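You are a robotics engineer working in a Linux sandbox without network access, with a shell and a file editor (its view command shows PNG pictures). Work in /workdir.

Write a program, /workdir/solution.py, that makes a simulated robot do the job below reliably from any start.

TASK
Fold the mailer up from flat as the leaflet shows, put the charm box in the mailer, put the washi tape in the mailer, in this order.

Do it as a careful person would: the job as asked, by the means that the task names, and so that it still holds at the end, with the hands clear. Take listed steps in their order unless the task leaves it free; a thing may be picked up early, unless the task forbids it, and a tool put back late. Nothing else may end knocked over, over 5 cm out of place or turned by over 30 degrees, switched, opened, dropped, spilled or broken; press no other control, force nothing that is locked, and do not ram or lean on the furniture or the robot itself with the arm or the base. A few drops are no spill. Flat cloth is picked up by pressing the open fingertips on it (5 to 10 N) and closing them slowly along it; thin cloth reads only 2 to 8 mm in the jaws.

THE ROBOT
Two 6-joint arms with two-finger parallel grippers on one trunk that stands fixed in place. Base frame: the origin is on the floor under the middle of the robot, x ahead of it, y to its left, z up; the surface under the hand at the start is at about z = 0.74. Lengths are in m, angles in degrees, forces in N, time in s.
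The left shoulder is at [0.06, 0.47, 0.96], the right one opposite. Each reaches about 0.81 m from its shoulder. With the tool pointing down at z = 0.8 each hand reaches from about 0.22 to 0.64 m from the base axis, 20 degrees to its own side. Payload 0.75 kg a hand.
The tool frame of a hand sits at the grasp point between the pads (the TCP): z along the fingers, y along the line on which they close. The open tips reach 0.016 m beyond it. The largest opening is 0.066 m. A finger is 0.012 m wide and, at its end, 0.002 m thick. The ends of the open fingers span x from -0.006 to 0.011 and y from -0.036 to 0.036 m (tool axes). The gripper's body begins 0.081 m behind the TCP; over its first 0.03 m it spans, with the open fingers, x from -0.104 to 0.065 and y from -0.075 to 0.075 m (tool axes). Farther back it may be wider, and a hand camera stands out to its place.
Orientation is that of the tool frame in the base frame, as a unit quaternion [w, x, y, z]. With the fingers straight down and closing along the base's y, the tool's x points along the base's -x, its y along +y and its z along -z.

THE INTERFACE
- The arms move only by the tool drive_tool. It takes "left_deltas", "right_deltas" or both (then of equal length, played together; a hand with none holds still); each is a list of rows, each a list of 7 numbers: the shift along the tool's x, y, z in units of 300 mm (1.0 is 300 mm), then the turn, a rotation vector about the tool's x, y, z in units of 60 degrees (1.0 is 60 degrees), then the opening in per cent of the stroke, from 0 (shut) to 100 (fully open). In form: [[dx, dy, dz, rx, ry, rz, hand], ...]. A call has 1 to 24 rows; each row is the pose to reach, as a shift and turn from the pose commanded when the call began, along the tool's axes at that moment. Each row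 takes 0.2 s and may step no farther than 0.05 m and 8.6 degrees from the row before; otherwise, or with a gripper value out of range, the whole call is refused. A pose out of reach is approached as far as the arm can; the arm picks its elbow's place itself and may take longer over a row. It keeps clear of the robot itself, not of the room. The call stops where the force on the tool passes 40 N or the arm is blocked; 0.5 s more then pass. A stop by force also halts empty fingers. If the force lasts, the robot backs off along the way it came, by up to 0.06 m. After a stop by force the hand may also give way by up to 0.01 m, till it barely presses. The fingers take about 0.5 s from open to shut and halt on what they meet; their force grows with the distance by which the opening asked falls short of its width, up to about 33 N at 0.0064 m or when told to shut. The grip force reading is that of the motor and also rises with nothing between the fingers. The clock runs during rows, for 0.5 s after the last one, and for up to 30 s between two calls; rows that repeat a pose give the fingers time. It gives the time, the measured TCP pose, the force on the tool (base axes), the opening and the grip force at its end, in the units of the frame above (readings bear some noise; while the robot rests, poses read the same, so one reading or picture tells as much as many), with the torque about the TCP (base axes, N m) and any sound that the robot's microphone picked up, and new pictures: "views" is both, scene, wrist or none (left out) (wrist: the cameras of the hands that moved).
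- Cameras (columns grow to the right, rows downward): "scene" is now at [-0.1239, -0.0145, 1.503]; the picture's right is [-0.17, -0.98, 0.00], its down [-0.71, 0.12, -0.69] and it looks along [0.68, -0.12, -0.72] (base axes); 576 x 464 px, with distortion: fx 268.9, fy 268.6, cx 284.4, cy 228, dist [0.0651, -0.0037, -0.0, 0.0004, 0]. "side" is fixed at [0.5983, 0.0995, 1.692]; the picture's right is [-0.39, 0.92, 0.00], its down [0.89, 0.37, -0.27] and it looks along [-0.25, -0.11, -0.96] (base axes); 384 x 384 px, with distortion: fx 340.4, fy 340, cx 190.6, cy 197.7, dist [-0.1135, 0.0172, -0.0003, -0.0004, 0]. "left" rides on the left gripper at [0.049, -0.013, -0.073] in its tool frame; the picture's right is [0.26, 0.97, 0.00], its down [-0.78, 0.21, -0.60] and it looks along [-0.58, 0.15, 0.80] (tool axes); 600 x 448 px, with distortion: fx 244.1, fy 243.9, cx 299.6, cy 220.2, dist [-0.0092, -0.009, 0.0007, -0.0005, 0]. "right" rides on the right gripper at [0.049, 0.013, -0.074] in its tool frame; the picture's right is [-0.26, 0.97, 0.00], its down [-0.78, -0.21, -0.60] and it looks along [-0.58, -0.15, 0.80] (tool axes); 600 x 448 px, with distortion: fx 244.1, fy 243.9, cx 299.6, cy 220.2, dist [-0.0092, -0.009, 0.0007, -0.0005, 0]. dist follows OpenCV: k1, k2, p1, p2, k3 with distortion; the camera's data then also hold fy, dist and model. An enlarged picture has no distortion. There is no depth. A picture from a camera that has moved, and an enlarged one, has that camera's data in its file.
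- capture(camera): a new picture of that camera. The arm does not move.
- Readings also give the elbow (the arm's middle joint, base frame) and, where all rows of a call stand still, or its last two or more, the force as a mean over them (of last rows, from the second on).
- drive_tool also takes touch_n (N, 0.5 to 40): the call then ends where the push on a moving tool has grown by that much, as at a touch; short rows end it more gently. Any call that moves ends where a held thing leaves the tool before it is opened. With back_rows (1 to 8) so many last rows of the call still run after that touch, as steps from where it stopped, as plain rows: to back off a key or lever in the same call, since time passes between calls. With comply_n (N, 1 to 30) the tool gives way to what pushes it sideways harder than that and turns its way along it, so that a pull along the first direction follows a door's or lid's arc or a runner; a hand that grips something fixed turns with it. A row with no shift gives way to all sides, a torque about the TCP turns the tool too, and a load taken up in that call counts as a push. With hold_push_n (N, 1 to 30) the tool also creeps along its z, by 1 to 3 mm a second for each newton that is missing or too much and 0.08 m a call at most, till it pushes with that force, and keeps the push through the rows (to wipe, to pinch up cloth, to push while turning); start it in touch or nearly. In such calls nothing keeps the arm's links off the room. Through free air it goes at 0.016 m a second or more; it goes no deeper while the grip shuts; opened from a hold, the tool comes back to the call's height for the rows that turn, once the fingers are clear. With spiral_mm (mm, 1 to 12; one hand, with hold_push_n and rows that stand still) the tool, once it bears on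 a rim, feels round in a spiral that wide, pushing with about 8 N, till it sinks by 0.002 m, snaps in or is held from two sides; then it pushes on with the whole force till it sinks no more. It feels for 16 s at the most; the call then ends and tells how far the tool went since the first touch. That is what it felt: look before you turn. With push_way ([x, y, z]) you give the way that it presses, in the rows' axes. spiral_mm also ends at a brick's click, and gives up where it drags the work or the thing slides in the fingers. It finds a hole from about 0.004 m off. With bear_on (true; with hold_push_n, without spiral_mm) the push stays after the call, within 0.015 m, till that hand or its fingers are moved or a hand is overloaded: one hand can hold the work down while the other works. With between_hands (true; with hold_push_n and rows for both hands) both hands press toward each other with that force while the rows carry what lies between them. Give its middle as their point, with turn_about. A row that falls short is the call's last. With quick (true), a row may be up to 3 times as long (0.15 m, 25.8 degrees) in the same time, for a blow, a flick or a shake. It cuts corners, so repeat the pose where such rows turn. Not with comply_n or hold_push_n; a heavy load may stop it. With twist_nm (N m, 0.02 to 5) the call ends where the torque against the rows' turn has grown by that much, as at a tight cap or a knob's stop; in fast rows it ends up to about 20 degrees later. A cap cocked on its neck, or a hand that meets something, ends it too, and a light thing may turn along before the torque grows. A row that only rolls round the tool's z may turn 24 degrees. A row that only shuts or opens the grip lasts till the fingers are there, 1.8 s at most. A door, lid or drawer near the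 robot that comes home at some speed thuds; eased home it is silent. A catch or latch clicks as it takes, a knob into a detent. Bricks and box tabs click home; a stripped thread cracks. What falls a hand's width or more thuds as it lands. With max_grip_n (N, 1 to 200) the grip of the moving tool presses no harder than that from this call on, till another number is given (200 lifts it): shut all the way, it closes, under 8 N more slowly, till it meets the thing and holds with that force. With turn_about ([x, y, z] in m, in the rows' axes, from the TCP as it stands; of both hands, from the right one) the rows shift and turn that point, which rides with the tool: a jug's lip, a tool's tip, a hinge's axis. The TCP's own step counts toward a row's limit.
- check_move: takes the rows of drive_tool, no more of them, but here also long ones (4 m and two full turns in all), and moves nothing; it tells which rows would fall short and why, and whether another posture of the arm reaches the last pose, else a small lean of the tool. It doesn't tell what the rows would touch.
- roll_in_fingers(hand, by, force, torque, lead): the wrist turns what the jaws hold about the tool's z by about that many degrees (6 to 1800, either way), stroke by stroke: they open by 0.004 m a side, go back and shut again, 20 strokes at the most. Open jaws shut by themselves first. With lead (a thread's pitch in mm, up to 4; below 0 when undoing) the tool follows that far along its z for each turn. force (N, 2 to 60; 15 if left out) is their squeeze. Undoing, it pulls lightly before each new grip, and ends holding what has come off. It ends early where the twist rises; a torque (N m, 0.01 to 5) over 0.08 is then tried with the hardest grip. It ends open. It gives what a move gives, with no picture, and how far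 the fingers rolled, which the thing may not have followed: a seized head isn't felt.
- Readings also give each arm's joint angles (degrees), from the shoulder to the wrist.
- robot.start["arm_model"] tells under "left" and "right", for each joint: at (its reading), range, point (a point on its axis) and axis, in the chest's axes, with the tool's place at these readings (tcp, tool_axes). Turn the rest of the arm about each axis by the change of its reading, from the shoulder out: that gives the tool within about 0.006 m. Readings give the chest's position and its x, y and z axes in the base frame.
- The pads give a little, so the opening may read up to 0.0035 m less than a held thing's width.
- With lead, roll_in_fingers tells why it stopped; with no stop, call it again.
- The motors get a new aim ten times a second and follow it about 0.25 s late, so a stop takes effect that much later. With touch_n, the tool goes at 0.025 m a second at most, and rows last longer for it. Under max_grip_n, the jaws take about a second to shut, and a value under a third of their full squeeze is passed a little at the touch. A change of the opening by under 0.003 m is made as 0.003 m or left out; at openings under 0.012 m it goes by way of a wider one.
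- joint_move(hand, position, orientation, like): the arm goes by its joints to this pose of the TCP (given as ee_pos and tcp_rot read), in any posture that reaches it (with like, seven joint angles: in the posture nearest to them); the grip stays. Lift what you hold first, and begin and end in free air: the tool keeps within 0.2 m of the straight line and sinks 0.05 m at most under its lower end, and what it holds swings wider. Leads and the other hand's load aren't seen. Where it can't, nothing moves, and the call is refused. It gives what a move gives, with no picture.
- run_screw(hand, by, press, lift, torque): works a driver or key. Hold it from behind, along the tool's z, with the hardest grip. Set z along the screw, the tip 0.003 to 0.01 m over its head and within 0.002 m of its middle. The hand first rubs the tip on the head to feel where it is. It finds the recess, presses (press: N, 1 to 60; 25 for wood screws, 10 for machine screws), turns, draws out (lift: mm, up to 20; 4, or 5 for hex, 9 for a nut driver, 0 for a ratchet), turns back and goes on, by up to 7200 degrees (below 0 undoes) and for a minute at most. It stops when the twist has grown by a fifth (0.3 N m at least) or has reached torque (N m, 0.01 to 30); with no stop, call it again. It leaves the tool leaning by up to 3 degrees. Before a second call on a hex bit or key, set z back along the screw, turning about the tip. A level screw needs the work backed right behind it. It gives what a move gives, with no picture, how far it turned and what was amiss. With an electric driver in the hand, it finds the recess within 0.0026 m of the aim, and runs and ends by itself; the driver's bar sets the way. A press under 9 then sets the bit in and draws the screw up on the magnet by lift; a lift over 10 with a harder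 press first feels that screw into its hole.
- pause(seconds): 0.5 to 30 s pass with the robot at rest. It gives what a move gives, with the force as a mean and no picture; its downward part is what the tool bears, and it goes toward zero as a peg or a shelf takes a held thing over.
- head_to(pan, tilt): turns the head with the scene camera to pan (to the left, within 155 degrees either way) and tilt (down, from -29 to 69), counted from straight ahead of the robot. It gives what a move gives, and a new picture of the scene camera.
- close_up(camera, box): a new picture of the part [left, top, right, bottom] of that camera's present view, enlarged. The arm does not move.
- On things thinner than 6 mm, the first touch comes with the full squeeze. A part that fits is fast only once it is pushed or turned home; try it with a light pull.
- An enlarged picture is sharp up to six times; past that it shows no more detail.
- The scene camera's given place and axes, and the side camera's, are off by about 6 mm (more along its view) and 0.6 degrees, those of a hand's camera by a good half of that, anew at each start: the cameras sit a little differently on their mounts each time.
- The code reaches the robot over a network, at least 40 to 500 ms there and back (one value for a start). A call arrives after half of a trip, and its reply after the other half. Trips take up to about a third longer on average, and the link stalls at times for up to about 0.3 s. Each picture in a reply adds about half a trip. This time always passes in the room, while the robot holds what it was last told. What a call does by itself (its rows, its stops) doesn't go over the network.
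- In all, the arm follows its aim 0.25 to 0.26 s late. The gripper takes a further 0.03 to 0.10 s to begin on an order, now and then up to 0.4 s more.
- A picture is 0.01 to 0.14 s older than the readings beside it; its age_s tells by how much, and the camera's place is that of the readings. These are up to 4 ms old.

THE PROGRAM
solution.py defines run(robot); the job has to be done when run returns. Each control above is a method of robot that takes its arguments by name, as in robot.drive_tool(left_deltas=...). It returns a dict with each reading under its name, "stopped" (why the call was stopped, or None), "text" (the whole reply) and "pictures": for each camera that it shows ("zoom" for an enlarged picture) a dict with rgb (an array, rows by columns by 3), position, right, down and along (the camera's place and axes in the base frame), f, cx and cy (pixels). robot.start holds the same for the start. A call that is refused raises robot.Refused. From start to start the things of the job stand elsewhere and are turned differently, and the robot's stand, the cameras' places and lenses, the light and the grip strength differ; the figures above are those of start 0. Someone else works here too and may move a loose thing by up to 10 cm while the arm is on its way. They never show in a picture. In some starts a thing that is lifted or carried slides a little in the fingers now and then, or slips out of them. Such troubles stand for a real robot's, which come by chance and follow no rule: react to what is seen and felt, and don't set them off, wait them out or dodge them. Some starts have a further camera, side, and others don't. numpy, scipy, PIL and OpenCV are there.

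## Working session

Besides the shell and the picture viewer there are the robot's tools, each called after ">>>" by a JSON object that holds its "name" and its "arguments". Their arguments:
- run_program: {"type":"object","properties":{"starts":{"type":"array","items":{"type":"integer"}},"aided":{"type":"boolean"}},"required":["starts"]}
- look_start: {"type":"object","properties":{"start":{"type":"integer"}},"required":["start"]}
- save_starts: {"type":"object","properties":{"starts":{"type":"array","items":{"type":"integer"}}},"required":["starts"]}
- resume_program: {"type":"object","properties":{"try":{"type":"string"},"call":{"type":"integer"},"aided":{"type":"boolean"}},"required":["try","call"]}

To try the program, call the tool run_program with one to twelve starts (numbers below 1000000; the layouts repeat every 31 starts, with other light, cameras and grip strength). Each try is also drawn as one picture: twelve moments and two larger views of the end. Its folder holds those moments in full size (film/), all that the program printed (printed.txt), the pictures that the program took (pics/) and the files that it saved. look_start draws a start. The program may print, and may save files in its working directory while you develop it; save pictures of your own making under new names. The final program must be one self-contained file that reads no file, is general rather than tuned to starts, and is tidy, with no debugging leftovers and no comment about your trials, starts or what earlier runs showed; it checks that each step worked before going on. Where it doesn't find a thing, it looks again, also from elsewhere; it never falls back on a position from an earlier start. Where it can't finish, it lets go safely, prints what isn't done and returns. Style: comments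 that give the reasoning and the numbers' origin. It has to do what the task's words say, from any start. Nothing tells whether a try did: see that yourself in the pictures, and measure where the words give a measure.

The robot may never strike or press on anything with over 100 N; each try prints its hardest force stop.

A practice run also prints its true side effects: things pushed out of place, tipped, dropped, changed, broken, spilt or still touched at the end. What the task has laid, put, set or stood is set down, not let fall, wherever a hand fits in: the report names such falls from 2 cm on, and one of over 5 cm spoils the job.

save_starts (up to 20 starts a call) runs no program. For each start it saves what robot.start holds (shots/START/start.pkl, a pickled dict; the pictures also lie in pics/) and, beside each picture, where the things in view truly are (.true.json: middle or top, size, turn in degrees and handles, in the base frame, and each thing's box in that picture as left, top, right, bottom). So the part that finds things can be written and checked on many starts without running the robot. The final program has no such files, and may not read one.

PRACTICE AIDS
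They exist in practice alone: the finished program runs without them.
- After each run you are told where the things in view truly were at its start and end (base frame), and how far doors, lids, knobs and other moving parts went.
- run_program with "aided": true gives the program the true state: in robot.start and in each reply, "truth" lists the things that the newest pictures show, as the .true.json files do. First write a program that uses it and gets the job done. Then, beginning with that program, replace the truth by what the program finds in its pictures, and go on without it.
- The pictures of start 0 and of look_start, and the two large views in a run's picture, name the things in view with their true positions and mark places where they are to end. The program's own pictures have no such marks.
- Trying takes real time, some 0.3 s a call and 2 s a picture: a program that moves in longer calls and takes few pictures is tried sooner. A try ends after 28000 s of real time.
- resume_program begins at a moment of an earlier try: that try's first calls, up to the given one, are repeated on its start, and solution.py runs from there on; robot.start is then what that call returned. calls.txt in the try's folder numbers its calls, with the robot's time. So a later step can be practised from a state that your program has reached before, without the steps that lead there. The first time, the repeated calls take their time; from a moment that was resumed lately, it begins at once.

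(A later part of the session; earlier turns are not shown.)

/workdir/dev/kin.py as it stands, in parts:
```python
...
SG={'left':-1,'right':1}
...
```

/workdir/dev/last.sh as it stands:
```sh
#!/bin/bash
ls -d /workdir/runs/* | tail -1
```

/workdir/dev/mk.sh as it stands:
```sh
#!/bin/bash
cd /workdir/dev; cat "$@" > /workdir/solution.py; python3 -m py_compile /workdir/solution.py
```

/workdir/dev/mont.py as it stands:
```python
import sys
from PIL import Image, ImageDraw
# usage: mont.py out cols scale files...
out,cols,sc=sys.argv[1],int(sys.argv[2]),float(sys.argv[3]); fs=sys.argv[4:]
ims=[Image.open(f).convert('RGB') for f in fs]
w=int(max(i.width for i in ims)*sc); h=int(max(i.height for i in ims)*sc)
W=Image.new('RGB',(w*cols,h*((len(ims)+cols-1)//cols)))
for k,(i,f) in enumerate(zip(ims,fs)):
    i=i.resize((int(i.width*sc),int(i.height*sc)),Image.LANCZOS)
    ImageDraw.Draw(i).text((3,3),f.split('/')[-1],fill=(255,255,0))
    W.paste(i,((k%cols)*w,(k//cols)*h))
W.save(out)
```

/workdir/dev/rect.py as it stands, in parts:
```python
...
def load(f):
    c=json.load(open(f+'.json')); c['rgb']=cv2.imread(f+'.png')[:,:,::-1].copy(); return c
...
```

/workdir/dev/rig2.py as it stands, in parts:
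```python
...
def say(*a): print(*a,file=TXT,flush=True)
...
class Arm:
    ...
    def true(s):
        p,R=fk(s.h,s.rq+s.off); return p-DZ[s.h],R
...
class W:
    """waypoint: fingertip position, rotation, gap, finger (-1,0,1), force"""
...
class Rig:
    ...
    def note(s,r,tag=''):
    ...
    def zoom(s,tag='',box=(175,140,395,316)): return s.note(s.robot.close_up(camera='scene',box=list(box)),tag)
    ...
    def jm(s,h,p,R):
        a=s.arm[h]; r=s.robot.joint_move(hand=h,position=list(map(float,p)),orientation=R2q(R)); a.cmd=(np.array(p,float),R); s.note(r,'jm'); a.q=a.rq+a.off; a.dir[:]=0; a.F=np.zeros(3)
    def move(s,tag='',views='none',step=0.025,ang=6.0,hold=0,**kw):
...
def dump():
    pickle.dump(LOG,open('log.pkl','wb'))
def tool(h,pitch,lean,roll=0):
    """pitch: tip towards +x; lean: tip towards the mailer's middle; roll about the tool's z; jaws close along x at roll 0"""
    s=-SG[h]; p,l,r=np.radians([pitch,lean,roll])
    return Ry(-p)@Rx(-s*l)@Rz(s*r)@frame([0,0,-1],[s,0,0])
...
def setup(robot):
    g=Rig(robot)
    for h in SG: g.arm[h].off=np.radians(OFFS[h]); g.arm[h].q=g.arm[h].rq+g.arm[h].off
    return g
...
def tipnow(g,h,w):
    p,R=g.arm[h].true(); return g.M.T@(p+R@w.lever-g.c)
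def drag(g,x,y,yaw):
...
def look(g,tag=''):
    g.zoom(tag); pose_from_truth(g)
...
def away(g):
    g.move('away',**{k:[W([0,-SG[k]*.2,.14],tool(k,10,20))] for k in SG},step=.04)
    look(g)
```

```bash
cd /workdir; cat runs/018_start2/log.txt | cut -c1-200 | tail -60; ls runs/018_start2/pics | tr '\n' ' '; cat dev/e9.py
```

```text
   #55 z truth [0.439, 0.002, 0.741] -89.0 0 LOW=2 RIW=1 ROW=2 RWT=1
   #56  truth [0.439, 0.002, 0.741] -89.0 0 LOW=2 RIW=1 ROW=2 RWT=1
EDGE [6.4 5.5] [0.439, 0.002, 0.741]
#57 lift l t=61.6 tip=[  4 237   6] err=[ 4  1 -1] rot=2.2 F=[0.7, 9.1, -4.1] gap=66.1/0 q1=35 q4=44 
#57 lift r t=61.6 tip=[   6 -239    6] err=[ 6 -3 -1] rot=2.3 F=[4.0, -6.4, -3.4] gap=66.1/0 q1=36 q4=41 
   #58 z truth [0.439, 0.003, 0.741] -89.0 0 LIW=1 LOW=3 LWT=1 RIW=1 ROW=2 RWT=2
   #59 z truth [0.439, 0.003, 0.741] -89.0 0 LIW=1 LOW=3 LWT=1 RIW=1 ROW=2 RWT=2
   #60  truth [0.439, 0.003, 0.741] -89.0 0 LIW=1 LOW=3 LWT=1 RIW=1 ROW=2 RWT=2
EDGE [8.7 8.7] [0.439, 0.003, 0.741]
#61 lift l t=64.6 tip=[  5 237  12] err=[5 1 0] rot=2.5 F=[-0.7, 8.3, -3.2] gap=66.1/0 q1=34 q4=45 
#61 lift r t=64.6 tip=[   6 -239   13] err=[ 6 -3  1] rot=2.5 F=[2.1, -7.4, -2.9] gap=66.1/1 q1=35 q4=42 
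   #62 z truth [0.439, 0.002, 0.741] -89.0 0 LIW=4 LOW=3 LWT=4 RIW=4 ROW=3 RWT=4
   #63 z truth [0.439, 0.002, 0.741] -89.0 0 LIW=4 LOW=3 LWT=4 RIW=4 ROW=3 RWT=4
   #64  truth [0.439, 0.002, 0.741] -89.0 0 LIW=4 LOW=3 LWT=4 RIW=4 ROW=3 RWT=4
EDGE [14.9 15.2] [0.439, 0.002, 0.741]
#65 rel l t=68.1 tip=[  1 245  29] err=[ 1  0 -1] rot=0.3 F=[4.5, -3.4, -3.2] gap=66.1/0 q1=31 q4=47 
#65 rel r t=68.1 tip=[   0 -245   30] err=[0 0 0] rot=0.4 F=[5.2, 3.5, -3.2] gap=65.7/0 q1=32 q4=44 
   #66  truth [0.437, 0.003, 0.741] -89.0 0 LIW=1 LWT=1 RIW=1 RWT=1
mailer [0.4371 0.0028 0.74  ] 1.1441724339715527
TRIAL 50 5 2
#67 down l t=71.8 tip=[  2 245  -1] err=[ 2  0 -1] rot=0.5 F=[-4.8, 1.2, 4.7] gap=65.7/0 q1=37 q4=52 
#67 down r t=71.8 tip=[   1 -245    0] err=[1 0 0] rot=0.2 F=[-6.8, -3.1, 8.8] gap=65.4/0 q1=38 q4=50 
#68 push l t=73.5 tip=[ -2 228   1] err=[-2 -8  1] rot=1.6 F=[-4.4, 2.2, 3.6] gap=66.1/0 q1=37 q4=53 
#68 push r t=73.5 tip=[  -1 -227    3] err=[-1  9  3] rot=1.6 F=[-1.4, -1.8, 2.6] gap=66.1/0 q1=38 q4=50 
   #69 z truth [0.434, 0.017, 0.744] -88.0 1 LIW=2 LOW=4 LWT=2
   #70 z truth [0.434, 0.017, 0.744] -88.0 1 LIW=2 LOW=4 LWT=2 ROW=1
#71 lift l t=75.7 tip=[ -2 226   1] err=[ -2 -10   1] rot=1.6 F=[-2.6, 2.2, 0.8] gap=66.1/0 q1=37 q4=52 
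#71 lift r t=75.7 tip=[  -2 -224    3] err=[-2 12  3] rot=1.6 F=[-1.9, -1.3, 1.9] gap=65.7/0 q1=38 q4=50 
   #72 z truth [0.434, 0.017, 0.744] -89.0 1 LIW=2 LOW=4 LWT=2 ROW=1
   #73 z truth [0.434, 0.017, 0.744] -89.0 1 LIW=2 LOW=4 LWT=2 ROW=1
   #74  truth [0.434, 0.017, 0.745] -89.0 1 LIW=2 LOW=4 LWT=2 ROW=1
EDGE [12.9  2.1] [0.434, 0.017, 0.745]
#75 lift l t=78.6 tip=[  0 225   6] err=[  0 -11   4] rot=1.5 F=[0.9, 0.0, -3.5] gap=66.1/0 q1=37 q4=53 
#75 lift r t=78.6 tip=[  -1 -223    8] err=[-1 13  6] rot=1.7 F=[3.8, 1.1, -4.2] gap=65.7/0 q1=38 q4=50 
   #76 z truth [0.435, 0.017, 0.747] -89.0 2 LIW=2 LOW=3 LWT=2 ROW=1
   #77 z truth [0.435, 0.017, 0.747] -89.0 2 LIW=2 LOW=3 LWT=2 ROW=1
   #78  truth [0.435, 0.017, 0.747] -89.0 2 LIW=2 LOW=3 LWT=2 ROW=1
EDGE [12.5  3.2] [0.435, 0.017, 0.747]
#79 lift l t=81.4 tip=[  0 225   8] err=[  0 -11   4] rot=1.6 F=[5.1, -0.2, -4.5] gap=66.1/0 q1=36 q4=53 
#79 lift r t=81.4 tip=[   0 -223    9] err=[ 0 13  5] rot=1.8 F=[3.9, 1.4, -3.4] gap=65.7/0 q1=37 q4=50 
   #80 z truth [0.435, 0.017, 0.748] -89.0 2 LIW=2 LOW=3 LWT=2 ROW=1
   #81 z truth [0.435, 0.017, 0.748] -89.0 2 LIW=2 LOW=3 LWT=2 ROW=1
   #82  truth [0.435, 0.017, 0.748] -89.0 2 LIW=2 LOW=3 LWT=2 ROW=1
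EDGE [12.5  3.4] [0.435, 0.017, 0.748]
#83 lift l t=84.2 tip=[ -1 225  12] err=[ -1 -11   5] rot=1.5 F=[5.0, -0.6, -4.3] gap=66.1/0 q1=36 q4=53 
#83 lift r t=84.2 tip=[  -5 -224   11] err=[-5 12  4] rot=1.8 F=[1.6, 0.9, -4.8] gap=65.7/0 q1=37 q4=50 
   #84 z truth [0.434, 0.016, 0.749] -88.0 3 LIW=2 LOW=3 LWT=2 ROW=2
   #85 z truth [0.434, 0.016, 0.749] -88.0 3 LIW=2 LOW=3 LWT=2 ROW=2
   #86  truth [0.434, 0.016, 0.749] -88.0 3 LIW=2 LOW=3 LWT=2 ROW=2
EDGE [12.3  4.2] [0.434, 0.016, 0.749]
#87 lift l t=87.2 tip=[ -4 225  16] err=[ -4 -11   4] rot=1.7 F=[3.7, -1.0, -3.7] gap=66.1/0 q1=35 q4=53 
#87 lift r t=87.2 tip=[  -5 -224   16] err=[-5 12  4] rot=1.8 F=[4.9, 1.1, -4.4] gap=65.7/0 q1=36 q4=50 
   #88 z truth [0.434, 0.016, 0.751] -88.0 3 LIW=2 LOW=3 LWT=2 ROW=2
   #89 z truth [0.434, 0.016, 0.751] -88.0 3 LIW=2 LOW=3 LWT=2 ROW=2
   #90  truth [0.434, 0.016, 0.751] -88.0 3 LIW=2 LOW=3 LWT=2 ROW=2
EDGE [11.9  4.9] [0.434, 0.016, 0.751]
#91 rel l t=90.6 tip=[ -1 244  28] err=[-1 -1 -2] rot=0.4 F=[4.2, -1.3, -3.0] gap=66.1/0 q1=32 q4=54 
#91 rel r t=90.6 tip=[  -2 -245   30] err=[-2  0  0] rot=0.4 F=[4.7, 0.9, -3.8] gap=65.7/0 q1=33 q4=51 
   #92  truth [0.434, 0.018, 0.753] -88.0 4 LIW=2 LOW=2 LWT=2 RBE=1 RFE=1 ROW=2 RWT=1
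mailer [0.4339 0.018  0.74  ] 1.60897455459748
000_left.json 000_left.png 000_right.json 000_right.png 000_scene.json 000_scene.png 000_side.json 000_side.png 001_scene.json 001_scene.png 005_zoom.json 005_zoom.png 014_zoom.json 014_zoom.png 016_zoom.json 016_zoom.png 017_left.json 017_left.png 017_right.json 017_right.png 021_zoom.json 021_zoom.png 022_zoom.json 022_zoom.png 025_zoom.json 025_zoom.png 026_zoom.json 026_zoom.png 027_zoom.json 027_zoom.png 029_zoom.json 029_zoom.png 030_zoom.json 030_zoom.png 032_zoom.json 032_zoom.png 034_zoom.json 034_zoom.png 035_zoom.json 035_zoom.png 036_zoom.json 036_zoom.png 038_zoom.json 038_zoom.png 040_zoom.json 040_zoom.png 041_zoom.json 041_zoom.png 043_zoom.json 043_zoom.png 044_zoom.json 044_zoom.png 045_zoom.json 045_zoom.png 048_zoom.json 048_zoom.png 051_zoom.json 051_zoom.png 053_zoom.json 053_zoom.png 055_zoom.json 055_zoom.png 056_zoom.json 056_zoom.png 057_zoom.json 057_zoom.png 059_zoom.json 059_zoom.png 061_zoom.json 061_zoom.png 062_zoom.json 062_zoom.png 064_zoom.json 064_zoom.png 065_zoom.json 065_zoom.png 066_zoom.json 066_zoom.png 069_zoom.json 069_zoom.png 070_zoom.json 070_zoom.png 071_zoom.json 071_zoom.png 073_zoom.json 073_zoom.png 074_zoom.json 074_zoom.png 075_zoom.json 075_zoom.png 078_zoom.json 078_zoom.png 082_zoom.json 082_zoom.png 083_zoom.json 083_zoom.png 085_zoom.json 085_zoom.png 086_zoom.json 086_zoom.png 087_zoom.json 087_zoom.png 090_zoom.json 090_zoom.png 091_zoom.json 091_zoom.png 092_zoom.json 092_zoom.png 094_zoom.json 094_zoom.png 095_zoom.json 095_zoom.png 096_zoom.json 096_zoom.png 099_zoom.json 099_zoom.png 100_zoom.json 100_zoom.png 101_zoom.json 101_zoom.png 103_zoom.json 103_zoom.png 104_zoom.json 104_zoom.png 105_zoom.json 105_zoom.png 108_zoom.json 108_zoom.png L=.0615
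cs=lambda a:np.array([np.cos(np.radians(a)),np.sin(np.radians(a))])
def squeeze(g,top=60,N=9):
    P=lambda u,z,Fz=0,N=0:{h:[W([0,-u*SG[h],z],ty(h,30,0),STROKE,-SG[h],(0,N*SG[h],-Fz))] for h in SG}
    cat=lambda *a:{h:sum((x[h] for x in a),[]) for h in SG}
    g.move('above',**P(.247,.05),step=.04)
    g.move('down',**cat(P(.247,.012),P(.247,.0)),step=.01)
    g.move('push',**cat(P(.234,.0),P(.234,0,0,N)),step=.005)
    for A in ((10,20,30),(40,50,top)):
        g.move('lift',**cat(*[P(.173+L*cs(a)[0],.001+L*cs(a)[1],0,N*cs(a)[0]) for a in A]),step=.01,views='wrist')
    g.move('rel',**cat(P(.173+L*cs(top)[0],.001+L*cs(top)[1]),P(.24,.07)),step=.015)
def wrench(g,h,side,y0,lean,p0,other=None):
    """p0 entry pitch magnitude"""
    R=lambda a:tool(h,-side*(90-a),lean); fing=int(np.sign(R(90)[0,1]*side))
    P=lambda d,z,a,gap,cg=None:W([side*(.0665+d),y0,z],R(a),gap,fing,cgap=cg)
    a0=90-p0; D=.025; ze=.032
    e=np.array([L,ze])-D*cs(a0-4); fin=(L-D)*cs(a0)+[.0015,.001]
    g.move('above',**{h:[P(L+.008,.08,a0,STROKE)]},step=.04)
    g.move('enter',**{h:[P(L+.008,e[1],a0,STROKE),P(*e,a0,STROKE)]},step=.012,views='both')
    g0=D*np.tan(np.radians(a0))+.004
    g.move('trap',**{h:[P(*e,a0,g0)]},hold=1,views='wrist')
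    way=[P(*(e+(fin-e)*[k*k,k]),a0,max(.003,g0*(1-k)),g0*(1-k)) for k in (.33,.67,1)]
    g.move('close',**{h:way},**other,step=.012,hold=2,views='both')
    A=lambda a:P(*((L-D)*cs(a)+[.0015,.001]),a,.003,0)
    return A
def run(robot):
    g=setup(robot)
    g.note(robot.head_to(pan=0,tilt=55))
    for h in SG: g.jm(h,[0.40,-0.26*SG[h],.90],tool(h,10,20))
    look(g)
    drag(g,.415,0.01,np.radians(6))
    away(g)
    squeeze(g)
    away(g)
    E=lambda u,z:W([0,u,z],ty('left',45,0),.04,1)
    g.move('end',left=[E(.245,.06),E(.245,.008),E(.21,.008)],step=.015,views='wrist')
    g.move('endlift',left=[E(.208,.04),E(.2,.088)],step=.015,views='both')
    A=wrench(g,'right',-1,0,15,40,{'left':[E(.207,.05),E(.215,.03),E(.26,.03)]})
    g.move('away',left=[E(.26,.12)],step=.04)
    for a in (70,90,100,108):
        g.move('fold',right=[A(a)],ang=5,views='both' if a==108 else 'wrist')
    g.move('back',right=[A(90)],ang=5,views='both')
    g.move('back',right=[A(80)],ang=5,views='both')
    g.move('back',right=[A(70)],ang=5,views='both')
    dump()
```

View /workdir/start0/pics/000_scene.png

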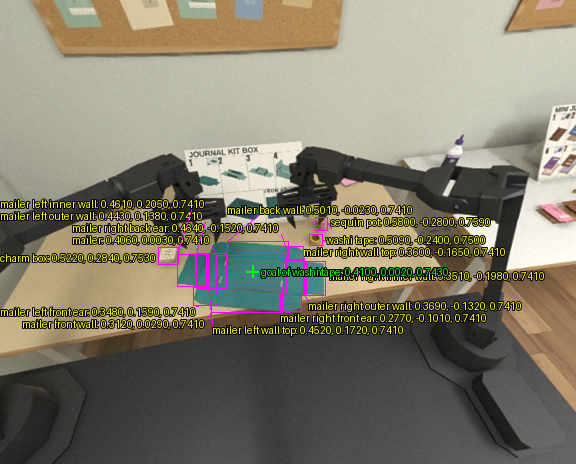

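```bash
cd /workdir; P=runs/018_start2/pics; python3 dev/mont.py /tmp/m.png 4 0.6 $P/021_zoom.png $P/022_zoom.png $P/048_zoom.png $P/051_zoom.png $P/078_zoom.png $P/082_zoom.png $P/103_zoom.png $P/104_zoom.png; cat runs/018_start2/calls.txt | sed -n 64,72p | cut -c1-200
```

```text
64 66.1 s close_up
65 68.1 s drive_tool
66 68.5 s close_up
67 71.8 s drive_tool
68 73.5 s drive_tool
69 73.9 s close_up
70 74.5 s close_up
71 75.7 s drive_tool
72 76.1 s close_up
```

View /tmp/m.png

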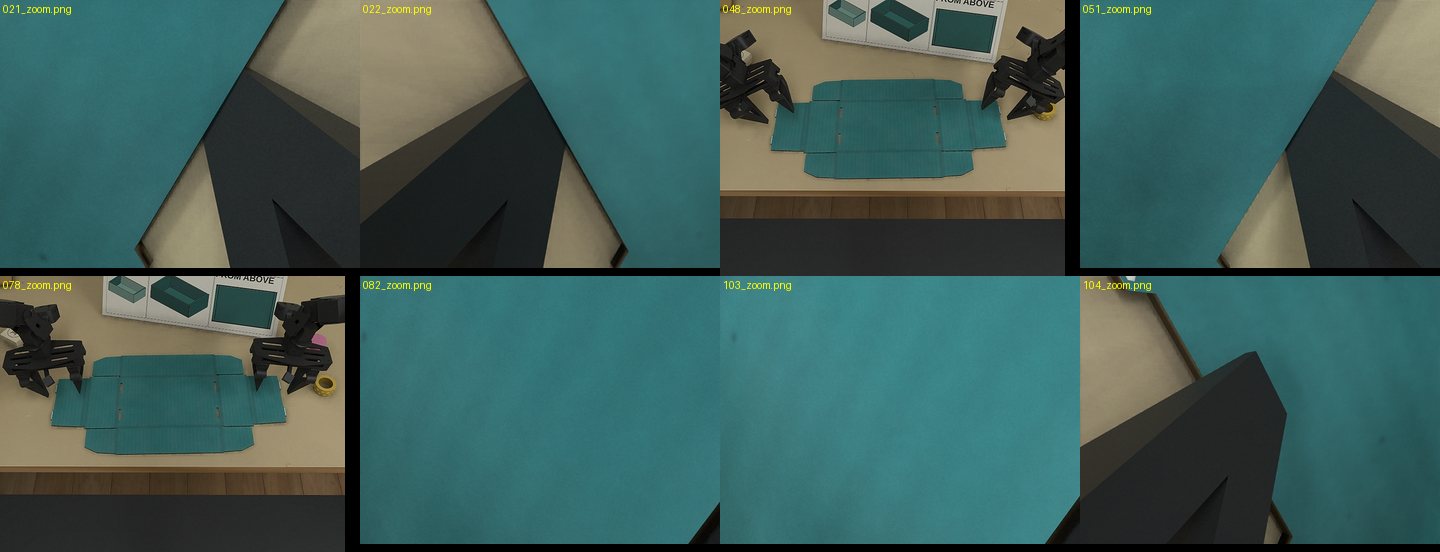

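```bash
cd /workdir/dev; cat > e12.py <<'EOF'
cs=lambda a:np.array([np.cos(np.radians(a)),np.sin(np.radians(a))])
def seesaw(g,N=5,pitch=15,Fh=10,sets=((.5,1,1.5,2,3),(4,5.5,7,9),(11,14,17,20),(24,28,32),(36,40,45))):
    H=lambda z,F=0:W([.082,.03,z],tool('left',-3,32),0,0,(0,0,-F))
    def E(phi,d=0,z=0,N=0,Fz=0,T=0):
        c,s=cs(phi); L=.1945+d
        return W([.0665-L*c,-.01,z+L*s],tool('right',pitch,15),STROKE,1,(N*c+T*s,0,-N*s+T*c-Fz))
    g.move('above',left=[H(.05)],right=[E(0,.009,.05)],step=.04)
    g.move('down',left=[H(.012),H(.003),H(.003,Fh)],right=[E(0,.009,.01),E(0,.009),E(0,.009,Fz=1)],step=.012)
    g.move('push',right=[E(0,Fz=1),E(0,N=N+1.4,Fz=2)],step=.005,views='both')
    g.move('unload',right=[E(0,N=N)],step=.005)
    for A in sets:
        g.move('lift',right=[E(a,N=N,T=min(1,a/14)) for a in A],step=.01)
        g.zoom()
    g.move('rel',right=[E(35,N=2),E(31,.015)],step=.015,views='both')
def run(robot):
    g=setup(robot)
    g.note(robot.head_to(pan=0,tilt=55))
    for h in SG: g.jm(h,[0.40,-0.26*SG[h],.90],tool(h,10,20))
    look(g)
    drag(g,.415,0.02,np.radians(22))
    away(g)
    seesaw(g)
    dump()
EOF
./mk.sh kin.py rig2.py e12.py; python3 - <<'EOF'
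import json,glob
for f in sorted(glob.glob('/workdir/shots/2/pics/*scene.true.json')):
    for t in json.load(open(f)) if isinstance(json.load(open(f)),list) else json.load(open(f))['things']:
        if 'mailer ' not in t['name']: print(t)
EOF
```

```text
{'name': 'mailer', 'centre': [0.482, -0.019, 0.741], 'size': [0.216, 0.133, 0.003], 'yaw': -91.0, 'tilt': 0, 'foot_top_z': [0.74, 0.743], 'box': [244, 191, 310, 223]}
{'name': 'charm box', 'centre': [0.616, 0.357, 0.753], 'size': [0.05, 0.05, 0.026], 'yaw': 58.0, 'tilt': 0, 'foot_top_z': [0.74, 0.766], 'box': [158, 171, 181, 189]}
{'name': 'washi tape', 'centre': [0.471, -0.331, 0.75], 'size': [0.044, 0.044, 0.02], 'yaw': 118.0, 'tilt': 0, 'foot_top_z': [0.74, 0.76], 'box': [362, 196, 376, 210]}
{'name': 'sequin pot', 'centre': [0.58, -0.33, 0.759], 'size': [0.04, 0.04, 0.038], 'yaw': -90.0, 'tilt': 0, 'foot_top_z': [0.74, 0.778], 'box': [355, 170, 369, 186]}
```

>>> {"name": "run_program", "arguments": {"starts": [2], "aided": true}}

```text
start 2: the program ran to its end; ended at 45 s after 28 calls; force stops 0; side effects: kit box back is still touched; picture: runs/019_start2/film.png
truly, at the start (base frame, m): mailer middle [0.482, -0.019, 0.741], turned -91.0 degrees; charm box middle [0.616, 0.357, 0.753], turned 58.0 degrees; mailer inside top [0.486, -0.019, 0.743], turned -91.0 degrees; washi tape middle [0.471, -0.331, 0.75], turned 118.0 degrees; mailer right front ear middle [0.382, -0.151, 0.741], turned to 0.0 degrees (shut 90.0, open 0.0); mailer right outer wall middle [0.479, -0.159, 0.741], turned to 0.0 degrees (shut 90.0, open 0.0); mailer right wall top middle [0.478, -0.193, 0.741], turned to 0.0 degrees (shut 90.0, open 0.0); mailer front wall middle [0.384, -0.016, 0.741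], turned to 0.0 degrees (shut 90.0, open 0.0); mailer right inner wall middle [0.477, -0.228, 0.741], turned to 0.0 degrees (shut 90.0, open 0.0); mailer right back ear middle [0.576, -0.156, 0.741], turned to 0.0 degrees (shut 90.0, open 0.0); sequin pot middle [0.58, -0.33, 0.759], turned -90.0 degrees; mailer left front ear middle [0.389, 0.119, 0.741], turned to 0.0 degrees (shut 90.0, open 0.0); mailer back wall middle [0.581, -0.021, 0.741], turned to 0.0 degrees (shut 90.0, open 0.0)
truly, at the end (base frame, m): mailer middle [0.439, 0.017, 0.742], turned -72.0 degrees; charm box middle [0.616, 0.357, 0.753], turned 58.0 degrees; mailer inside top [0.443, 0.018, 0.743], turned -72.0 degrees; washi tape middle [0.471, -0.331, 0.75], turned 118.0 degrees; mailer back wall middle [0.532, 0.047, 0.741], turned to 0.1 degrees (shut 90.0, open 0.0); mailer left back ear middle [0.49, 0.175, 0.742], turned to 0.1 degrees (shut 90.0, open 0.0); mailer left outer wall middle [0.396, 0.15, 0.742], turned to 0.1 degrees (shut 90.0, open 0.0); mailer front wall middle [0.345, -0.013, 0.742], turned to -0.0 degrees (shut 90.0, open 0.0); mailer left wall top middle [0.385, 0.184, 0.742], turned to 0.2 degrees (shut 90.0, open 0.0); mailer right back ear middle [0.572, -0.082, 0.742], turned to 0.1 degrees (shut 90.0, open 0.0); mailer right front ear middle [0.388, -0.141, 0.742], turned to -0.2 degrees (shut 90.0, open 0.0); mailer left inner wall middle [0.375, 0.216, 0.742], turned to -0.0 degrees (shut 90.0, open 0.0); mailer right outer wall middle [0.482, -0.116, 0.742], turned to 0.0 degrees (shut 90.0, open 0.0); mailer left front ear middle [0.306, 0.116, 0.742], turned to -0.2 degrees (shut 90.0, open 0.0); mailer right wall top middle [0.492, -0.149, 0.742],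 turned to 0.4 degrees (shut 90.0, open 0.0); mailer right inner wall middle [0.503, -0.182, 0.742], turned to -0.0 degrees (shut 90.0, open 0.0)
truly, parts that move: mailer right front ear turns from 90 (shut) to 0 (open) degrees: 0 at the start, -0.2 to 0 on the way, -0.2 at the end; mailer right outer wall turns from 90 (shut) to 0 (open) degrees: 0 at the start, 0 to 0.4 on the way, 0 at the end; mailer right wall top turns from 90 (shut) to 0 (open) degrees: 0 at the start, 0 to 0.4 on the way, 0.4 at the end; mailer front wall turns from 90 (shut) to 0 (open) degrees: 0 at the start, -0.1 to 2.4 on the way, -0 at the end; mailer right inner wall turns from 90 (shut) to 0 (open) degrees: 0 at the start, 0 to 0 on the way, -0 at the end; mailer right back ear turns from 90 (shut) to 0 (open) degrees: 0 at the start, 0 to 0.1 on the way, 0.1 at the end; mailer left front ear turns from 90 (shut) to 0 (open) degrees: 0 at the start, -0.2 to 0 on the way, -0.2 at the end; mailer back wall turns from 90 (shut) to 0 (open) degrees: 0 at the start, 0 to 8 on the way, 0.1 at the end
```

```bash
cd /workdir; cut -c1-190 $(dev/last.sh)/log.txt | tail -36
```

```text
#5 above r t=9.9 tip=[   1 -150   29] err=[ 1  0 -1] rot=0.1 F=[-3.7, -3.2, 2.3] gap=0.0/23 q1=35 q4=29 
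#6 down l t=11.6 tip=[  3 149   6] err=[ 3 -1  2] rot=0.4 F=[-2.6, 2.3, 2.2] gap=0.0/23 q1=43 q4=35 
#6 down r t=11.6 tip=[   0 -149    5] err=[0 1 1] rot=0.3 F=[-4.5, -3.6, 3.4] gap=0.0/23 q1=38 q4=26 
#7 press l t=12.7 tip=[  4 148   5] err=[ 4 -2  1] rot=0.5 F=[2.0, -0.6, 3.9] gap=0.0/23 q1=43 q4=34 
#7 press r t=12.7 tip=[   0 -149    5] err=[0 1 1] rot=0.3 F=[-2.9, -1.4, 6.6] gap=0.0/22 q1=38 q4=26 
#8 drag l t=16.4 tip=[  2 150   5] err=[2 0 1] rot=0.3 F=[4.6, -2.8, 1.5] gap=0.0/23 q1=27 q4=13 
#8 drag r t=16.4 tip=[   3 -160    4] err=[  3 -10   0] rot=0.9 F=[-4.3, -6.2, 9.5] gap=0.0/23 q1=44 q4=39 
#9 rel l t=17.5 tip=[  1 151   5] err=[1 1 1] rot=0.3 F=[0.9, -0.7, -1.8] gap=0.0/23 q1=27 q4=13 
#9 rel r t=17.5 tip=[   3 -155    5] err=[ 3 -5  1] rot=0.2 F=[-4.5, -3.5, 2.7] gap=0.0/23 q1=44 q4=39 
#10 up l t=18.9 tip=[ -1 152  39] err=[-1  2 -1] rot=0.5 F=[1.1, -0.1, -3.4] gap=0.0/22 q1=21 q4=19 
#10 up r t=18.9 tip=[   1 -150   40] err=[1 0 0] rot=0.4 F=[1.9, -0.7, -3.4] gap=0.0/23 q1=40 q4=43 
   #11  truth [0.434, 0.015, 0.742] -73.0 0 
mailer [0.4336 0.0154 0.74  ] 16.96680441507389
#12 away l t=20.9 tip=[ -3 202 140] err=[-3  2  0] rot=0.2 F=[-0.3, 0.2, -2.8] gap=0.0/23 q1=4 q4=36 
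#12 away r t=20.9 tip=[  -1 -202  143] err=[-1 -2  3] rot=0.1 F=[-0.9, 0.2, -3.8] gap=0.0/23 q1=27 q4=54 
   #13  truth [0.434, 0.015, 0.742] -73.0 0 
mailer [0.4337 0.0153 0.74  ] 16.923069959618523
#14 above l t=23.7 tip=[80 29 49] err=[-2 -1 -1] rot=0.2 F=[-6.0, 3.3, 2.0] gap=0.0/23 q1=45 q4=42 
#14 above r t=23.7 tip=[-140   -9   48] err=[-3  1 -2] rot=0.4 F=[-2.5, -5.2, 1.9] gap=66.1/0 q1=31 q4=29 
#15 down l t=26.3 tip=[82 28  6] err=[ 0 -2  3] rot=1.7 F=[0.2, -1.6, 16.4] gap=0.0/23 q1=50 q4=38 
#15 down r t=26.3 tip=[-139  -10    0] err=[-2  0  0] rot=0.3 F=[-0.1, -2.1, 12.1] gap=66.1/0 q1=37 q4=23 
   #16 push truth [0.436, 0.015, 0.742] -73.0 0 
#16 push r t=28.0 tip=[-126  -10    1] err=[2 0 1] rot=1.3 F=[-10.8, -8.2, 5.9] gap=66.1/0 q1=38 q4=24 
#17 unload r t=29.6 tip=[-125  -10    1] err=[3 0 1] rot=1.2 F=[-6.6, -5.8, 2.9] gap=66.1/0 q1=38 q4=24 
#18 lift r t=31.5 tip=[-123  -10    9] err=[ 5  0 -1] rot=1.4 F=[-4.3, -0.8, -4.2] gap=66.1/0 q1=37 q4=24 
   #19  truth [0.439, 0.017, 0.744] -72.0 3 BW=2
#20 lift r t=33.9 tip=[-121  -10   31] err=[5 0 0] rot=1.4 F=[-4.5, -1.4, -3.8] gap=66.1/0 q1=35 q4=27 
   #21  truth [0.439, 0.017, 0.751] -72.0 8 BW=8 FW=2 LOW=1
#22 lift r t=36.8 tip=[-101  -17   69] err=[15 -7  3] rot=2.2 F=[-0.3, 0.4, -3.0] gap=66.1/0 q1=32 q4=33 
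   #23  truth [0.439, 0.017, 0.742] -72.0 0 
#24 lift r t=39.5 tip=[-85 -18 102] err=[13 -8 -1] rot=2.5 F=[-1.8, 0.9, -3.4] gap=66.1/0 q1=31 q4=40 
   #25  truth [0.439, 0.017, 0.742] -72.0 0 
#26 lift r t=42.1 tip=[-61 -19 135] err=[10 -9 -3] rot=2.1 F=[-5.5, -6.2, 0.1] gap=66.1/0 q1=32 q4=48 
   #27  truth [0.439, 0.017, 0.742] -72.0 0 
   #28 rel truth [0.439, 0.017, 0.742] -72.0 0 
#28 rel r t=44.6 tip=[-111  -12  107] err=[ 2 -2 -1] rot=0.3 F=[4.1, 6.4, -1.9] gap=66.1/0 q1=28 q4=41 
```

```bash
cd /workdir/dev; cat > e13.py <<'EOF'
cs=lambda a:np.array([np.cos(np.radians(a)),np.sin(np.radians(a))])
def ang(g,n): return g.truth.get('mailer '+n,{}).get('now',np.nan)
def creep(g,N=5,pitch=15,Fh=12,phi=7):
    say('TRIAL',N,pitch,phi)
    H=lambda z,F=0,Fx=0:W([.082,.03,z],tool('left',-3,32),0,0,(-Fx,0,-F))
    def E(phi,d=0,z=0,N=0,Fz=0,T=0):
        c,s=cs(phi); L=.1945+d
        return W([.0665-L*c,-.01,z+L*s],tool('right',pitch,15),STROKE,1,(N*c+T*s,0,-N*s+T*c-Fz))
    g.move('above',left=[H(.03)],right=[E(0,.009,.03)],step=.04)
    g.move('down',left=[H(.012),H(.003),H(.003,Fh)],right=[E(0,.009,.01),E(0,.009),E(0,.009,Fz=1)],step=.012)
    g.move('push',left=[H(.003,Fh),H(.003,Fh,N*.7)],right=[E(0,Fz=1),E(0,N=N+1.4,Fz=2)],step=.005)
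    w=E(phi,N=N,T=min(1,phi/14))
    g.move('lift',right=[E(0,N=N),w],step=.01)
    for i in range(5):
        g.zoom(); r=g.note(g.robot.pause(seconds=.5 if i<2 else 2))
        b,f=ang(g,'back wall'),ang(g,'front wall')
        say('CREEP',r['t'],b,f,'edge %.1f'%(133*cs(b)[1]+61.5*cs(b+f)[1]),np.round(tipnow(g,'right',w)*1000,1),r['right_force'],r['left_force'])
    g.move('rel',left=[H(.003,Fh),H(.003),H(.03)],right=[E(0,0,.001,N=2),E(0,.009,.002),E(0,.009,.03)],step=.012)
    look(g)
def run(robot):
    g=setup(robot)
    g.note(robot.head_to(pan=0,tilt=55))
    for h in SG: g.jm(h,[0.40,-0.26*SG[h],.90],tool(h,10,20))
    look(g)
    drag(g,.40,0.02,np.radians(25))
    away(g)
    creep(g,4,15,12,6)
    creep(g,8,15,14,6)
    creep(g,8,15,14,10)
    creep(g,8,0,14,10)
    creep(g,8,30,14,10)
    dump()
EOF
./mk.sh kin.py rig2.py e13.py
```

```text
(no output)
```

>>> {"name": "run_program", "arguments": {"starts": [2], "aided": true}}

```text
start 2: the program ran to its end; ended at 150 s after 93 calls; force stops 0; side effects: none; picture: runs/020_start2/film.png
truly, at the start (base frame, m): mailer middle [0.482, -0.019, 0.741], turned -91.0 degrees; charm box middle [0.616, 0.357, 0.753], turned 58.0 degrees; mailer inside top [0.486, -0.019, 0.743], turned -91.0 degrees; washi tape middle [0.471, -0.331, 0.75], turned 118.0 degrees; mailer right front ear middle [0.382, -0.151, 0.741], turned to 0.0 degrees (shut 90.0, open 0.0); mailer right outer wall middle [0.479, -0.159, 0.741], turned to 0.0 degrees (shut 90.0, open 0.0); mailer right wall top middle [0.478, -0.193, 0.741], turned to 0.0 degrees (shut 90.0, open 0.0); mailer front wall middle [0.384, -0.016, 0.741], turned to 0.0 degrees (shut 90.0, open 0.0); mailer right inner wall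 middle [0.477, -0.228, 0.741], turned to 0.0 degrees (shut 90.0, open 0.0); mailer right back ear middle [0.576, -0.156, 0.741], turned to 0.0 degrees (shut 90.0, open 0.0); sequin pot middle [0.58, -0.33, 0.759], turned -90.0 degrees; mailer left front ear middle [0.389, 0.119, 0.741], turned to 0.0 degrees (shut 90.0, open 0.0); mailer back wall middle [0.581, -0.021, 0.741], turned to 0.0 degrees (shut 90.0, open 0.0)
truly, at the end (base frame, m): mailer middle [0.441, 0.018, 0.741], turned -68.0 degrees; charm box middle [0.616, 0.357, 0.753], turned 58.0 degrees; mailer inside top [0.445, 0.019, 0.743], turned -68.0 degrees; washi tape middle [0.471, -0.331, 0.75], turned 118.0 degrees; mailer back wall middle [0.532, 0.054, 0.742], turned to 0.0 degrees (shut 90.0, open 0.0); mailer front wall middle [0.35, -0.019, 0.742], turned to 1.2 degrees (shut 90.0, open 0.0); mailer left back ear middle [0.48, 0.179, 0.742], turned to 0.1 degrees (shut 90.0, open 0.0); mailer left outer wall middle [0.388, 0.148, 0.742], turned to 0.5 degrees (shut 90.0, open 0.0); mailer right front ear middle [0.402, -0.144, 0.742], turned to 0.0 degrees (shut 90.0, open 0.0); mailer left wall top middle [0.375, 0.18, 0.742], turned to 0.1 degrees (shut 90.0, open 0.0); mailer left front ear middle [0.301, 0.107, 0.742], turned to 0.0 degrees (shut 90.0, open 0.0); mailer right back ear middle [0.581, -0.071, 0.742], turned to 0.2 degrees (shut 90.0, open 0.0); mailer right outer wall middle [0.493, -0.112, 0.742], turned to 0.4 degrees (shut 90.0, open 0.0); mailer left inner wall middle [0.363, 0.212, 0.742], turned to -0.0 degrees (shut 90.0, open 0.0); mailer right wall top middle [0.506, -0.144, 0.742], turned to 0.3 degrees (shut 90.0, open 0.0); mailer right inner wall middle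 [0.519, -0.176, 0.742], turned to -0.0 degrees (shut 90.0, open 0.0)
truly, parts that move: mailer right front ear turns from 90 (shut) to 0 (open) degrees: 0 at the start, 0 to 0 on the way, 0 at the end; mailer right outer wall turns from 90 (shut) to 0 (open) degrees: 0 at the start, 0 to 0.8 on the way, 0.4 at the end; mailer right wall top turns from 90 (shut) to 0 (open) degrees: 0 at the start, 0 to 0.4 on the way, 0.3 at the end; mailer front wall turns from 90 (shut) to 0 (open) degrees: 0 at the start, 0 to 4 on the way, 1.2 at the end; mailer right inner wall turns from 90 (shut) to 0 (open) degrees: 0 at the start, 0 to 0 on the way, -0 at the end; mailer right back ear turns from 90 (shut) to 0 (open) degrees: 0 at the start, 0 to 0.2 on the way, 0.2 at the end; mailer left front ear turns from 90 (shut) to 0 (open) degrees: 0 at the start, 0 to 0 on the way, 0 at the end; mailer back wall turns from 90 (shut) to 0 (open) degrees: 0 at the start, 0 to 8.8 on the way, 0 at the end
```

```bash
cd /workdir; grep -E "TRIAL|CREEP|UNRE|^mailer" $(dev/last.sh)/log.txt | cut -c1-150
```

```text
mailer [ 0.4824 -0.0186  0.74  ] -1.334673757856629
mailer [0.421  0.0206 0.74  ] 19.21310468209917
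mailer [0.4209 0.0207 0.74  ] 19.306068836101428
TRIAL 4 15 6
CREEP 32.3 4.4 1.0 edge 16.0 [-126.    -8.4   17.6] [-6.4, -2.5, -3.9] [1.0, 0.4, 17.5]
CREEP 34.3 4.6 1.1 edge 16.8 [-125.9   -8.4   18.1] [-5.6, -3.1, -3.2] [1.8, -0.2, 17.0]
CREEP 37.8 4.7 1.1 edge 17.1 [-125.7   -8.4   18.7] [-5.6, -3.1, -3.3] [0.5, 0.2, 17.2]
CREEP 41.2 4.9 1.2 edge 17.9 [-125.5   -8.4   19.3] [-4.8, -2.1, -3.2] [0.9, -0.3, 17.3]
CREEP 44.7 5.0 1.3 edge 18.3 [-125.4   -8.3   19.9] [-5.4, -1.7, -2.7] [1.0, -1.1, 16.5]
mailer [0.4248 0.019  0.74  ] 19.426924308927656
TRIAL 8 15 6
CREEP 56.7 4.6 0.8 edge 16.5 [-124.7   -9.6   17.2] [-8.8, -5.3, -3.8] [7.1, -0.7, 18.2]
CREEP 58.7 4.8 0.9 edge 17.2 [-124.5   -9.6   17.7] [-8.8, -3.9, -4.1] [6.5, -1.0, 19.0]
CREEP 62.2 4.9 0.9 edge 17.6 [-124.3   -9.7   17.9] [-9.5, -4.8, -3.1] [6.5, -0.1, 18.6]
CREEP 65.7 5.1 1.1 edge 18.5 [-124.2   -9.6   18.9] [-10.2, -4.8, -3.2] [6.9, -1.3, 19.2]
CREEP 69.1 5.3 1.2 edge 19.2 [-124.1   -9.3   19.5] [-10.2, -4.9, -1.8] [5.3, 1.1, 19.5]
mailer [0.4292 0.0188 0.74  ] 20.076524411132024
TRIAL 8 15 10
CREEP 81.9 7.9 2.7 edge 29.6 [-124.1   -8.4   30. ] [-10.9, -5.3, -3.1] [8.3, -2.3, 15.7]
CREEP 83.8 8.0 2.9 edge 30.1 [-123.6   -8.5   30.7] [-10.7, -5.1, -2.8] [8.6, -1.6, 15.7]
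CREEP 87.3 8.1 3.1 edge 30.7 [-123.4   -8.6   31.6] [-10.2, -4.5, -2.8] [9.7, -1.8, 16.5]
CREEP 90.8 8.3 3.3 edge 31.6 [-123.3   -8.3   32.4] [-10.3, -6.2, -1.7] [9.4, -1.2, 16.5]
CREEP 94.2 8.5 3.5 edge 32.4 [-123.    -8.3   33.1] [-10.7, -5.1, -2.3] [8.0, -1.9, 17.8]
mailer [0.4314 0.0192 0.74  ] 20.794753237024192
TRIAL 8 0 10
CREEP 107.4 7.4 2.8 edge 28.0 [-120.4  -10.    30. ] [-8.6, -4.1, -3.0] [5.8, 2.2, 20.0]
CREEP 109.4 7.5 3.1 edge 28.7 [-119.8  -10.    30.7] [-8.0, -4.4, -2.4] [5.4, 0.9, 19.1]
CREEP 112.9 7.7 3.3 edge 29.6 [-119.8  -10.    31.6] [-8.5, -4.3, -1.6] [5.0, 1.1, 19.8]
CREEP 116.4 7.9 3.6 edge 30.5 [-119.4  -10.1   32.6] [-8.3, -3.2, -2.0] [5.6, 1.5, 19.7]
CREEP 119.8 8.1 3.8 edge 31.4 [-119.1  -10.1   33.4] [-8.2, -5.4, -2.6] [5.5, 1.3, 19.9]
mailer [0.4382 0.0186 0.74  ] 21.485543543851847
TRIAL 8 30 10
CREEP 133.7 8.3 2.9 edge 31.1 [-124.6   -8.3   33.1] [-8.8, -3.6, -3.0] [6.1, -0.6, 17.3]
CREEP 135.6 8.4 3.3 edge 31.9 [-124.3   -8.3   33.6] [-8.3, -4.3, -2.5] [6.9, -0.7, 17.7]
CREEP 139.1 8.5 3.5 edge 32.4 [-124.1   -8.5   34.5] [-7.9, -4.7, -2.3] [7.0, -1.0, 18.9]
CREEP 142.6 8.6 3.8 edge 33.1 [-123.9   -8.3   35. ] [-8.6, -5.5, -1.3] [6.5, -0.7, 17.7]
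CREEP 146.1 8.7 3.9 edge 33.5 [-123.6   -8.3   35.5] [-9.7, -5.4, -0.9] [6.5, -0.3, 18.2]
mailer [0.4408 0.0178 0.74  ] 21.95195900263795
```

```bash
cd /workdir/dev; cat > e14.py <<'EOF'
cs=lambda a:np.array([np.cos(np.radians(a)),np.sin(np.radians(a))])
def ang(g,n): return g.truth.get('mailer '+n,{}).get('now',np.nan)
def seesaw(g,N=9,pitch=20,Fh=14,sets=((2,4,6,8,10),(12,14),(16,18,20),(24,28),(32,36),(40,44))):
    H=lambda z,F=0,Fx=0:W([.084,.02,z],tool('left',-3,32),0,0,(-Fx,0,-F))
    def E(phi,d=0,z=0,N=0,Fz=0,T=0):
        c,s=cs(phi); L=.1945+d
        return W([.0665-L*c,-.01,z+L*s],tool('right',pitch+phi*.4,15),STROKE,1,(N*c+T*s,0,-N*s+T*c-Fz))
    g.move('above',left=[H(.03)],right=[E(0,.009,.03)],step=.04)
    g.move('down',left=[H(.012),H(.003),H(.003,Fh)],right=[E(0,.009,.01),E(0,.009),E(0,.009,Fz=1)],step=.012)
    g.move('push',left=[H(.003,Fh),H(.003,Fh,N*.7)],right=[E(0,Fz=1),E(0,N=N+1.4,Fz=2)],step=.005)
    for A in sets:
        ws=[E(a,N=N,T=min(1,a/14)) for a in A]
        r=g.move('lift',right=[E(0,N=N)]*(A[0]<3)+ws,step=.01)
        g.zoom()
        b,f=ang(g,'back wall'),ang(g,'front wall')
        say('ST',A[-1],b,f,'edge %.1f'%(133*cs(b)[1]+61.5*cs(b+f)[1]),np.round(tipnow(g,'right',ws[-1])*1000,1),r['right_force'],r['left_force'])
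    g.move('rel',left=[H(.003,Fh),H(.003,Fh)],right=[E(36,N=3),E(30,.015)],step=.015,views='both')
def run(robot):
    g=setup(robot)
    g.note(robot.head_to(pan=0,tilt=55))
    for h in SG: g.jm(h,[0.40,-0.26*SG[h],.90],tool(h,10,20))
    look(g)
    drag(g,.40,0.02,np.radians(25))
    away(g)
    seesaw(g)
    dump()
EOF
./mk.sh kin.py rig2.py e14.py
```

```text
(no output)
```

>>> {"name": "run_program", "arguments": {"starts": [2], "aided": true}}

```text
start 2: the program ran to its end; ended at 45 s after 29 calls; force stops 0; side effects: kit box back is still touched; picture: runs/021_start2/film.png
truly, at the start (base frame, m): mailer middle [0.482, -0.019, 0.741], turned -91.0 degrees; charm box middle [0.616, 0.357, 0.753], turned 58.0 degrees; mailer inside top [0.486, -0.019, 0.743], turned -91.0 degrees; washi tape middle [0.471, -0.331, 0.75], turned 118.0 degrees; mailer right front ear middle [0.382, -0.151, 0.741], turned to 0.0 degrees (shut 90.0, open 0.0); mailer right outer wall middle [0.479, -0.159, 0.741], turned to 0.0 degrees (shut 90.0, open 0.0); mailer right wall top middle [0.478, -0.193, 0.741], turned to 0.0 degrees (shut 90.0, open 0.0); mailer front wall middle [0.384, -0.016, 0.741], turned to 0.0 degrees (shut 90.0, open 0.0); mailer right inner wall middle [0.477, -0.228, 0.741], turned to 0.0 degrees (shut 90.0, open 0.0); mailer right back ear middle [0.576, -0.156, 0.741], turned to 0.0 degrees (shut 90.0, open 0.0); sequin pot middle [0.58, -0.33, 0.759], turned -90.0 degrees; mailer left front ear middle [0.389, 0.119, 0.741], turned to 0.0 degrees (shut 90.0, open 0.0); mailer back wall middle [0.581, -0.021, 0.741], turned to 0.0 degrees (shut 90.0, open 0.0)
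truly, at the end (base frame, m): mailer middle [0.425, 0.02, 0.742], turned -70.0 degrees; charm box middle [0.616, 0.357, 0.753], turned 58.0 degrees; mailer inside top [0.429, 0.021, 0.743], turned -70.0 degrees; washi tape middle [0.471, -0.331, 0.75], turned 118.0 degrees; mailer back wall middle [0.518, 0.053, 0.741], turned to 0.1 degrees (shut 90.0, open 0.0); mailer left back ear middle [0.47, 0.179, 0.742], turned to 0.1 degrees (shut 90.0, open 0.0); mailer front wall middle [0.333, -0.014, 0.742], turned to -0.3 degrees (shut 90.0, open 0.0); mailer left outer wall middle [0.377, 0.151, 0.742], turned to 0.0 degrees (shut 90.0, open 0.0); mailer right back ear middle [0.563, -0.074, 0.742], turned to 0.2 degrees (shut 90.0, open 0.0); mailer left wall top middle [0.365, 0.184, 0.742], turned to 0.1 degrees (shut 90.0, open 0.0); mailer right front ear middle [0.381, -0.14, 0.742], turned to 0.0 degrees (shut 90.0, open 0.0); mailer right outer wall middle [0.473, -0.112, 0.742], turned to 0.0 degrees (shut 90.0, open 0.0); mailer left inner wall middle [0.354, 0.216, 0.742], turned to -0.0 degrees (shut 90.0, open 0.0); mailer left front ear middle [0.288, 0.113, 0.742], turned to 0.0 degrees (shut 90.0, open 0.0); mailer right wall top middle [0.485, -0.145, 0.742], turned to 0.3 degrees (shut 90.0, open 0.0); mailer right inner wall middle [0.497, -0.177, 0.742], turned to -0.0 degrees (shut 90.0, open 0.0)
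truly, parts that move: mailer right front ear turns from 90 (shut) to 0 (open) degrees: 0 at the start, 0 to 0 on the way, 0 at the end; mailer right outer wall turns from 90 (shut) to 0 (open) degrees: 0 at the start, 0 to 1.1 on the way, 0 at the end; mailer right wall top turns from 90 (shut) to 0 (open) degrees: 0 at the start, 0 to 0.4 on the way, 0.3 at the end; mailer front wall turns from 90 (shut) to 0 (open) degrees: 0 at the start, -0.3 to 4.9 on the way, -0.3 at the end; mailer right inner wall turns from 90 (shut) to 0 (open) degrees: 0 at the start, 0 to 0 on the way, -0 at the end; mailer right back ear turns from 90 (shut) to 0 (open) degrees: 0 at the start, 0 to 0.2 on the way, 0.2 at the end; mailer left front ear turns from 90 (shut) to 0 (open) degrees: 0 at the start, 0 to 0 on the way, 0 at the end; mailer back wall turns from 90 (shut) to 0 (open) degrees: 0 at the start, 0 to 11.9 on the way, 0.1 at the end
```

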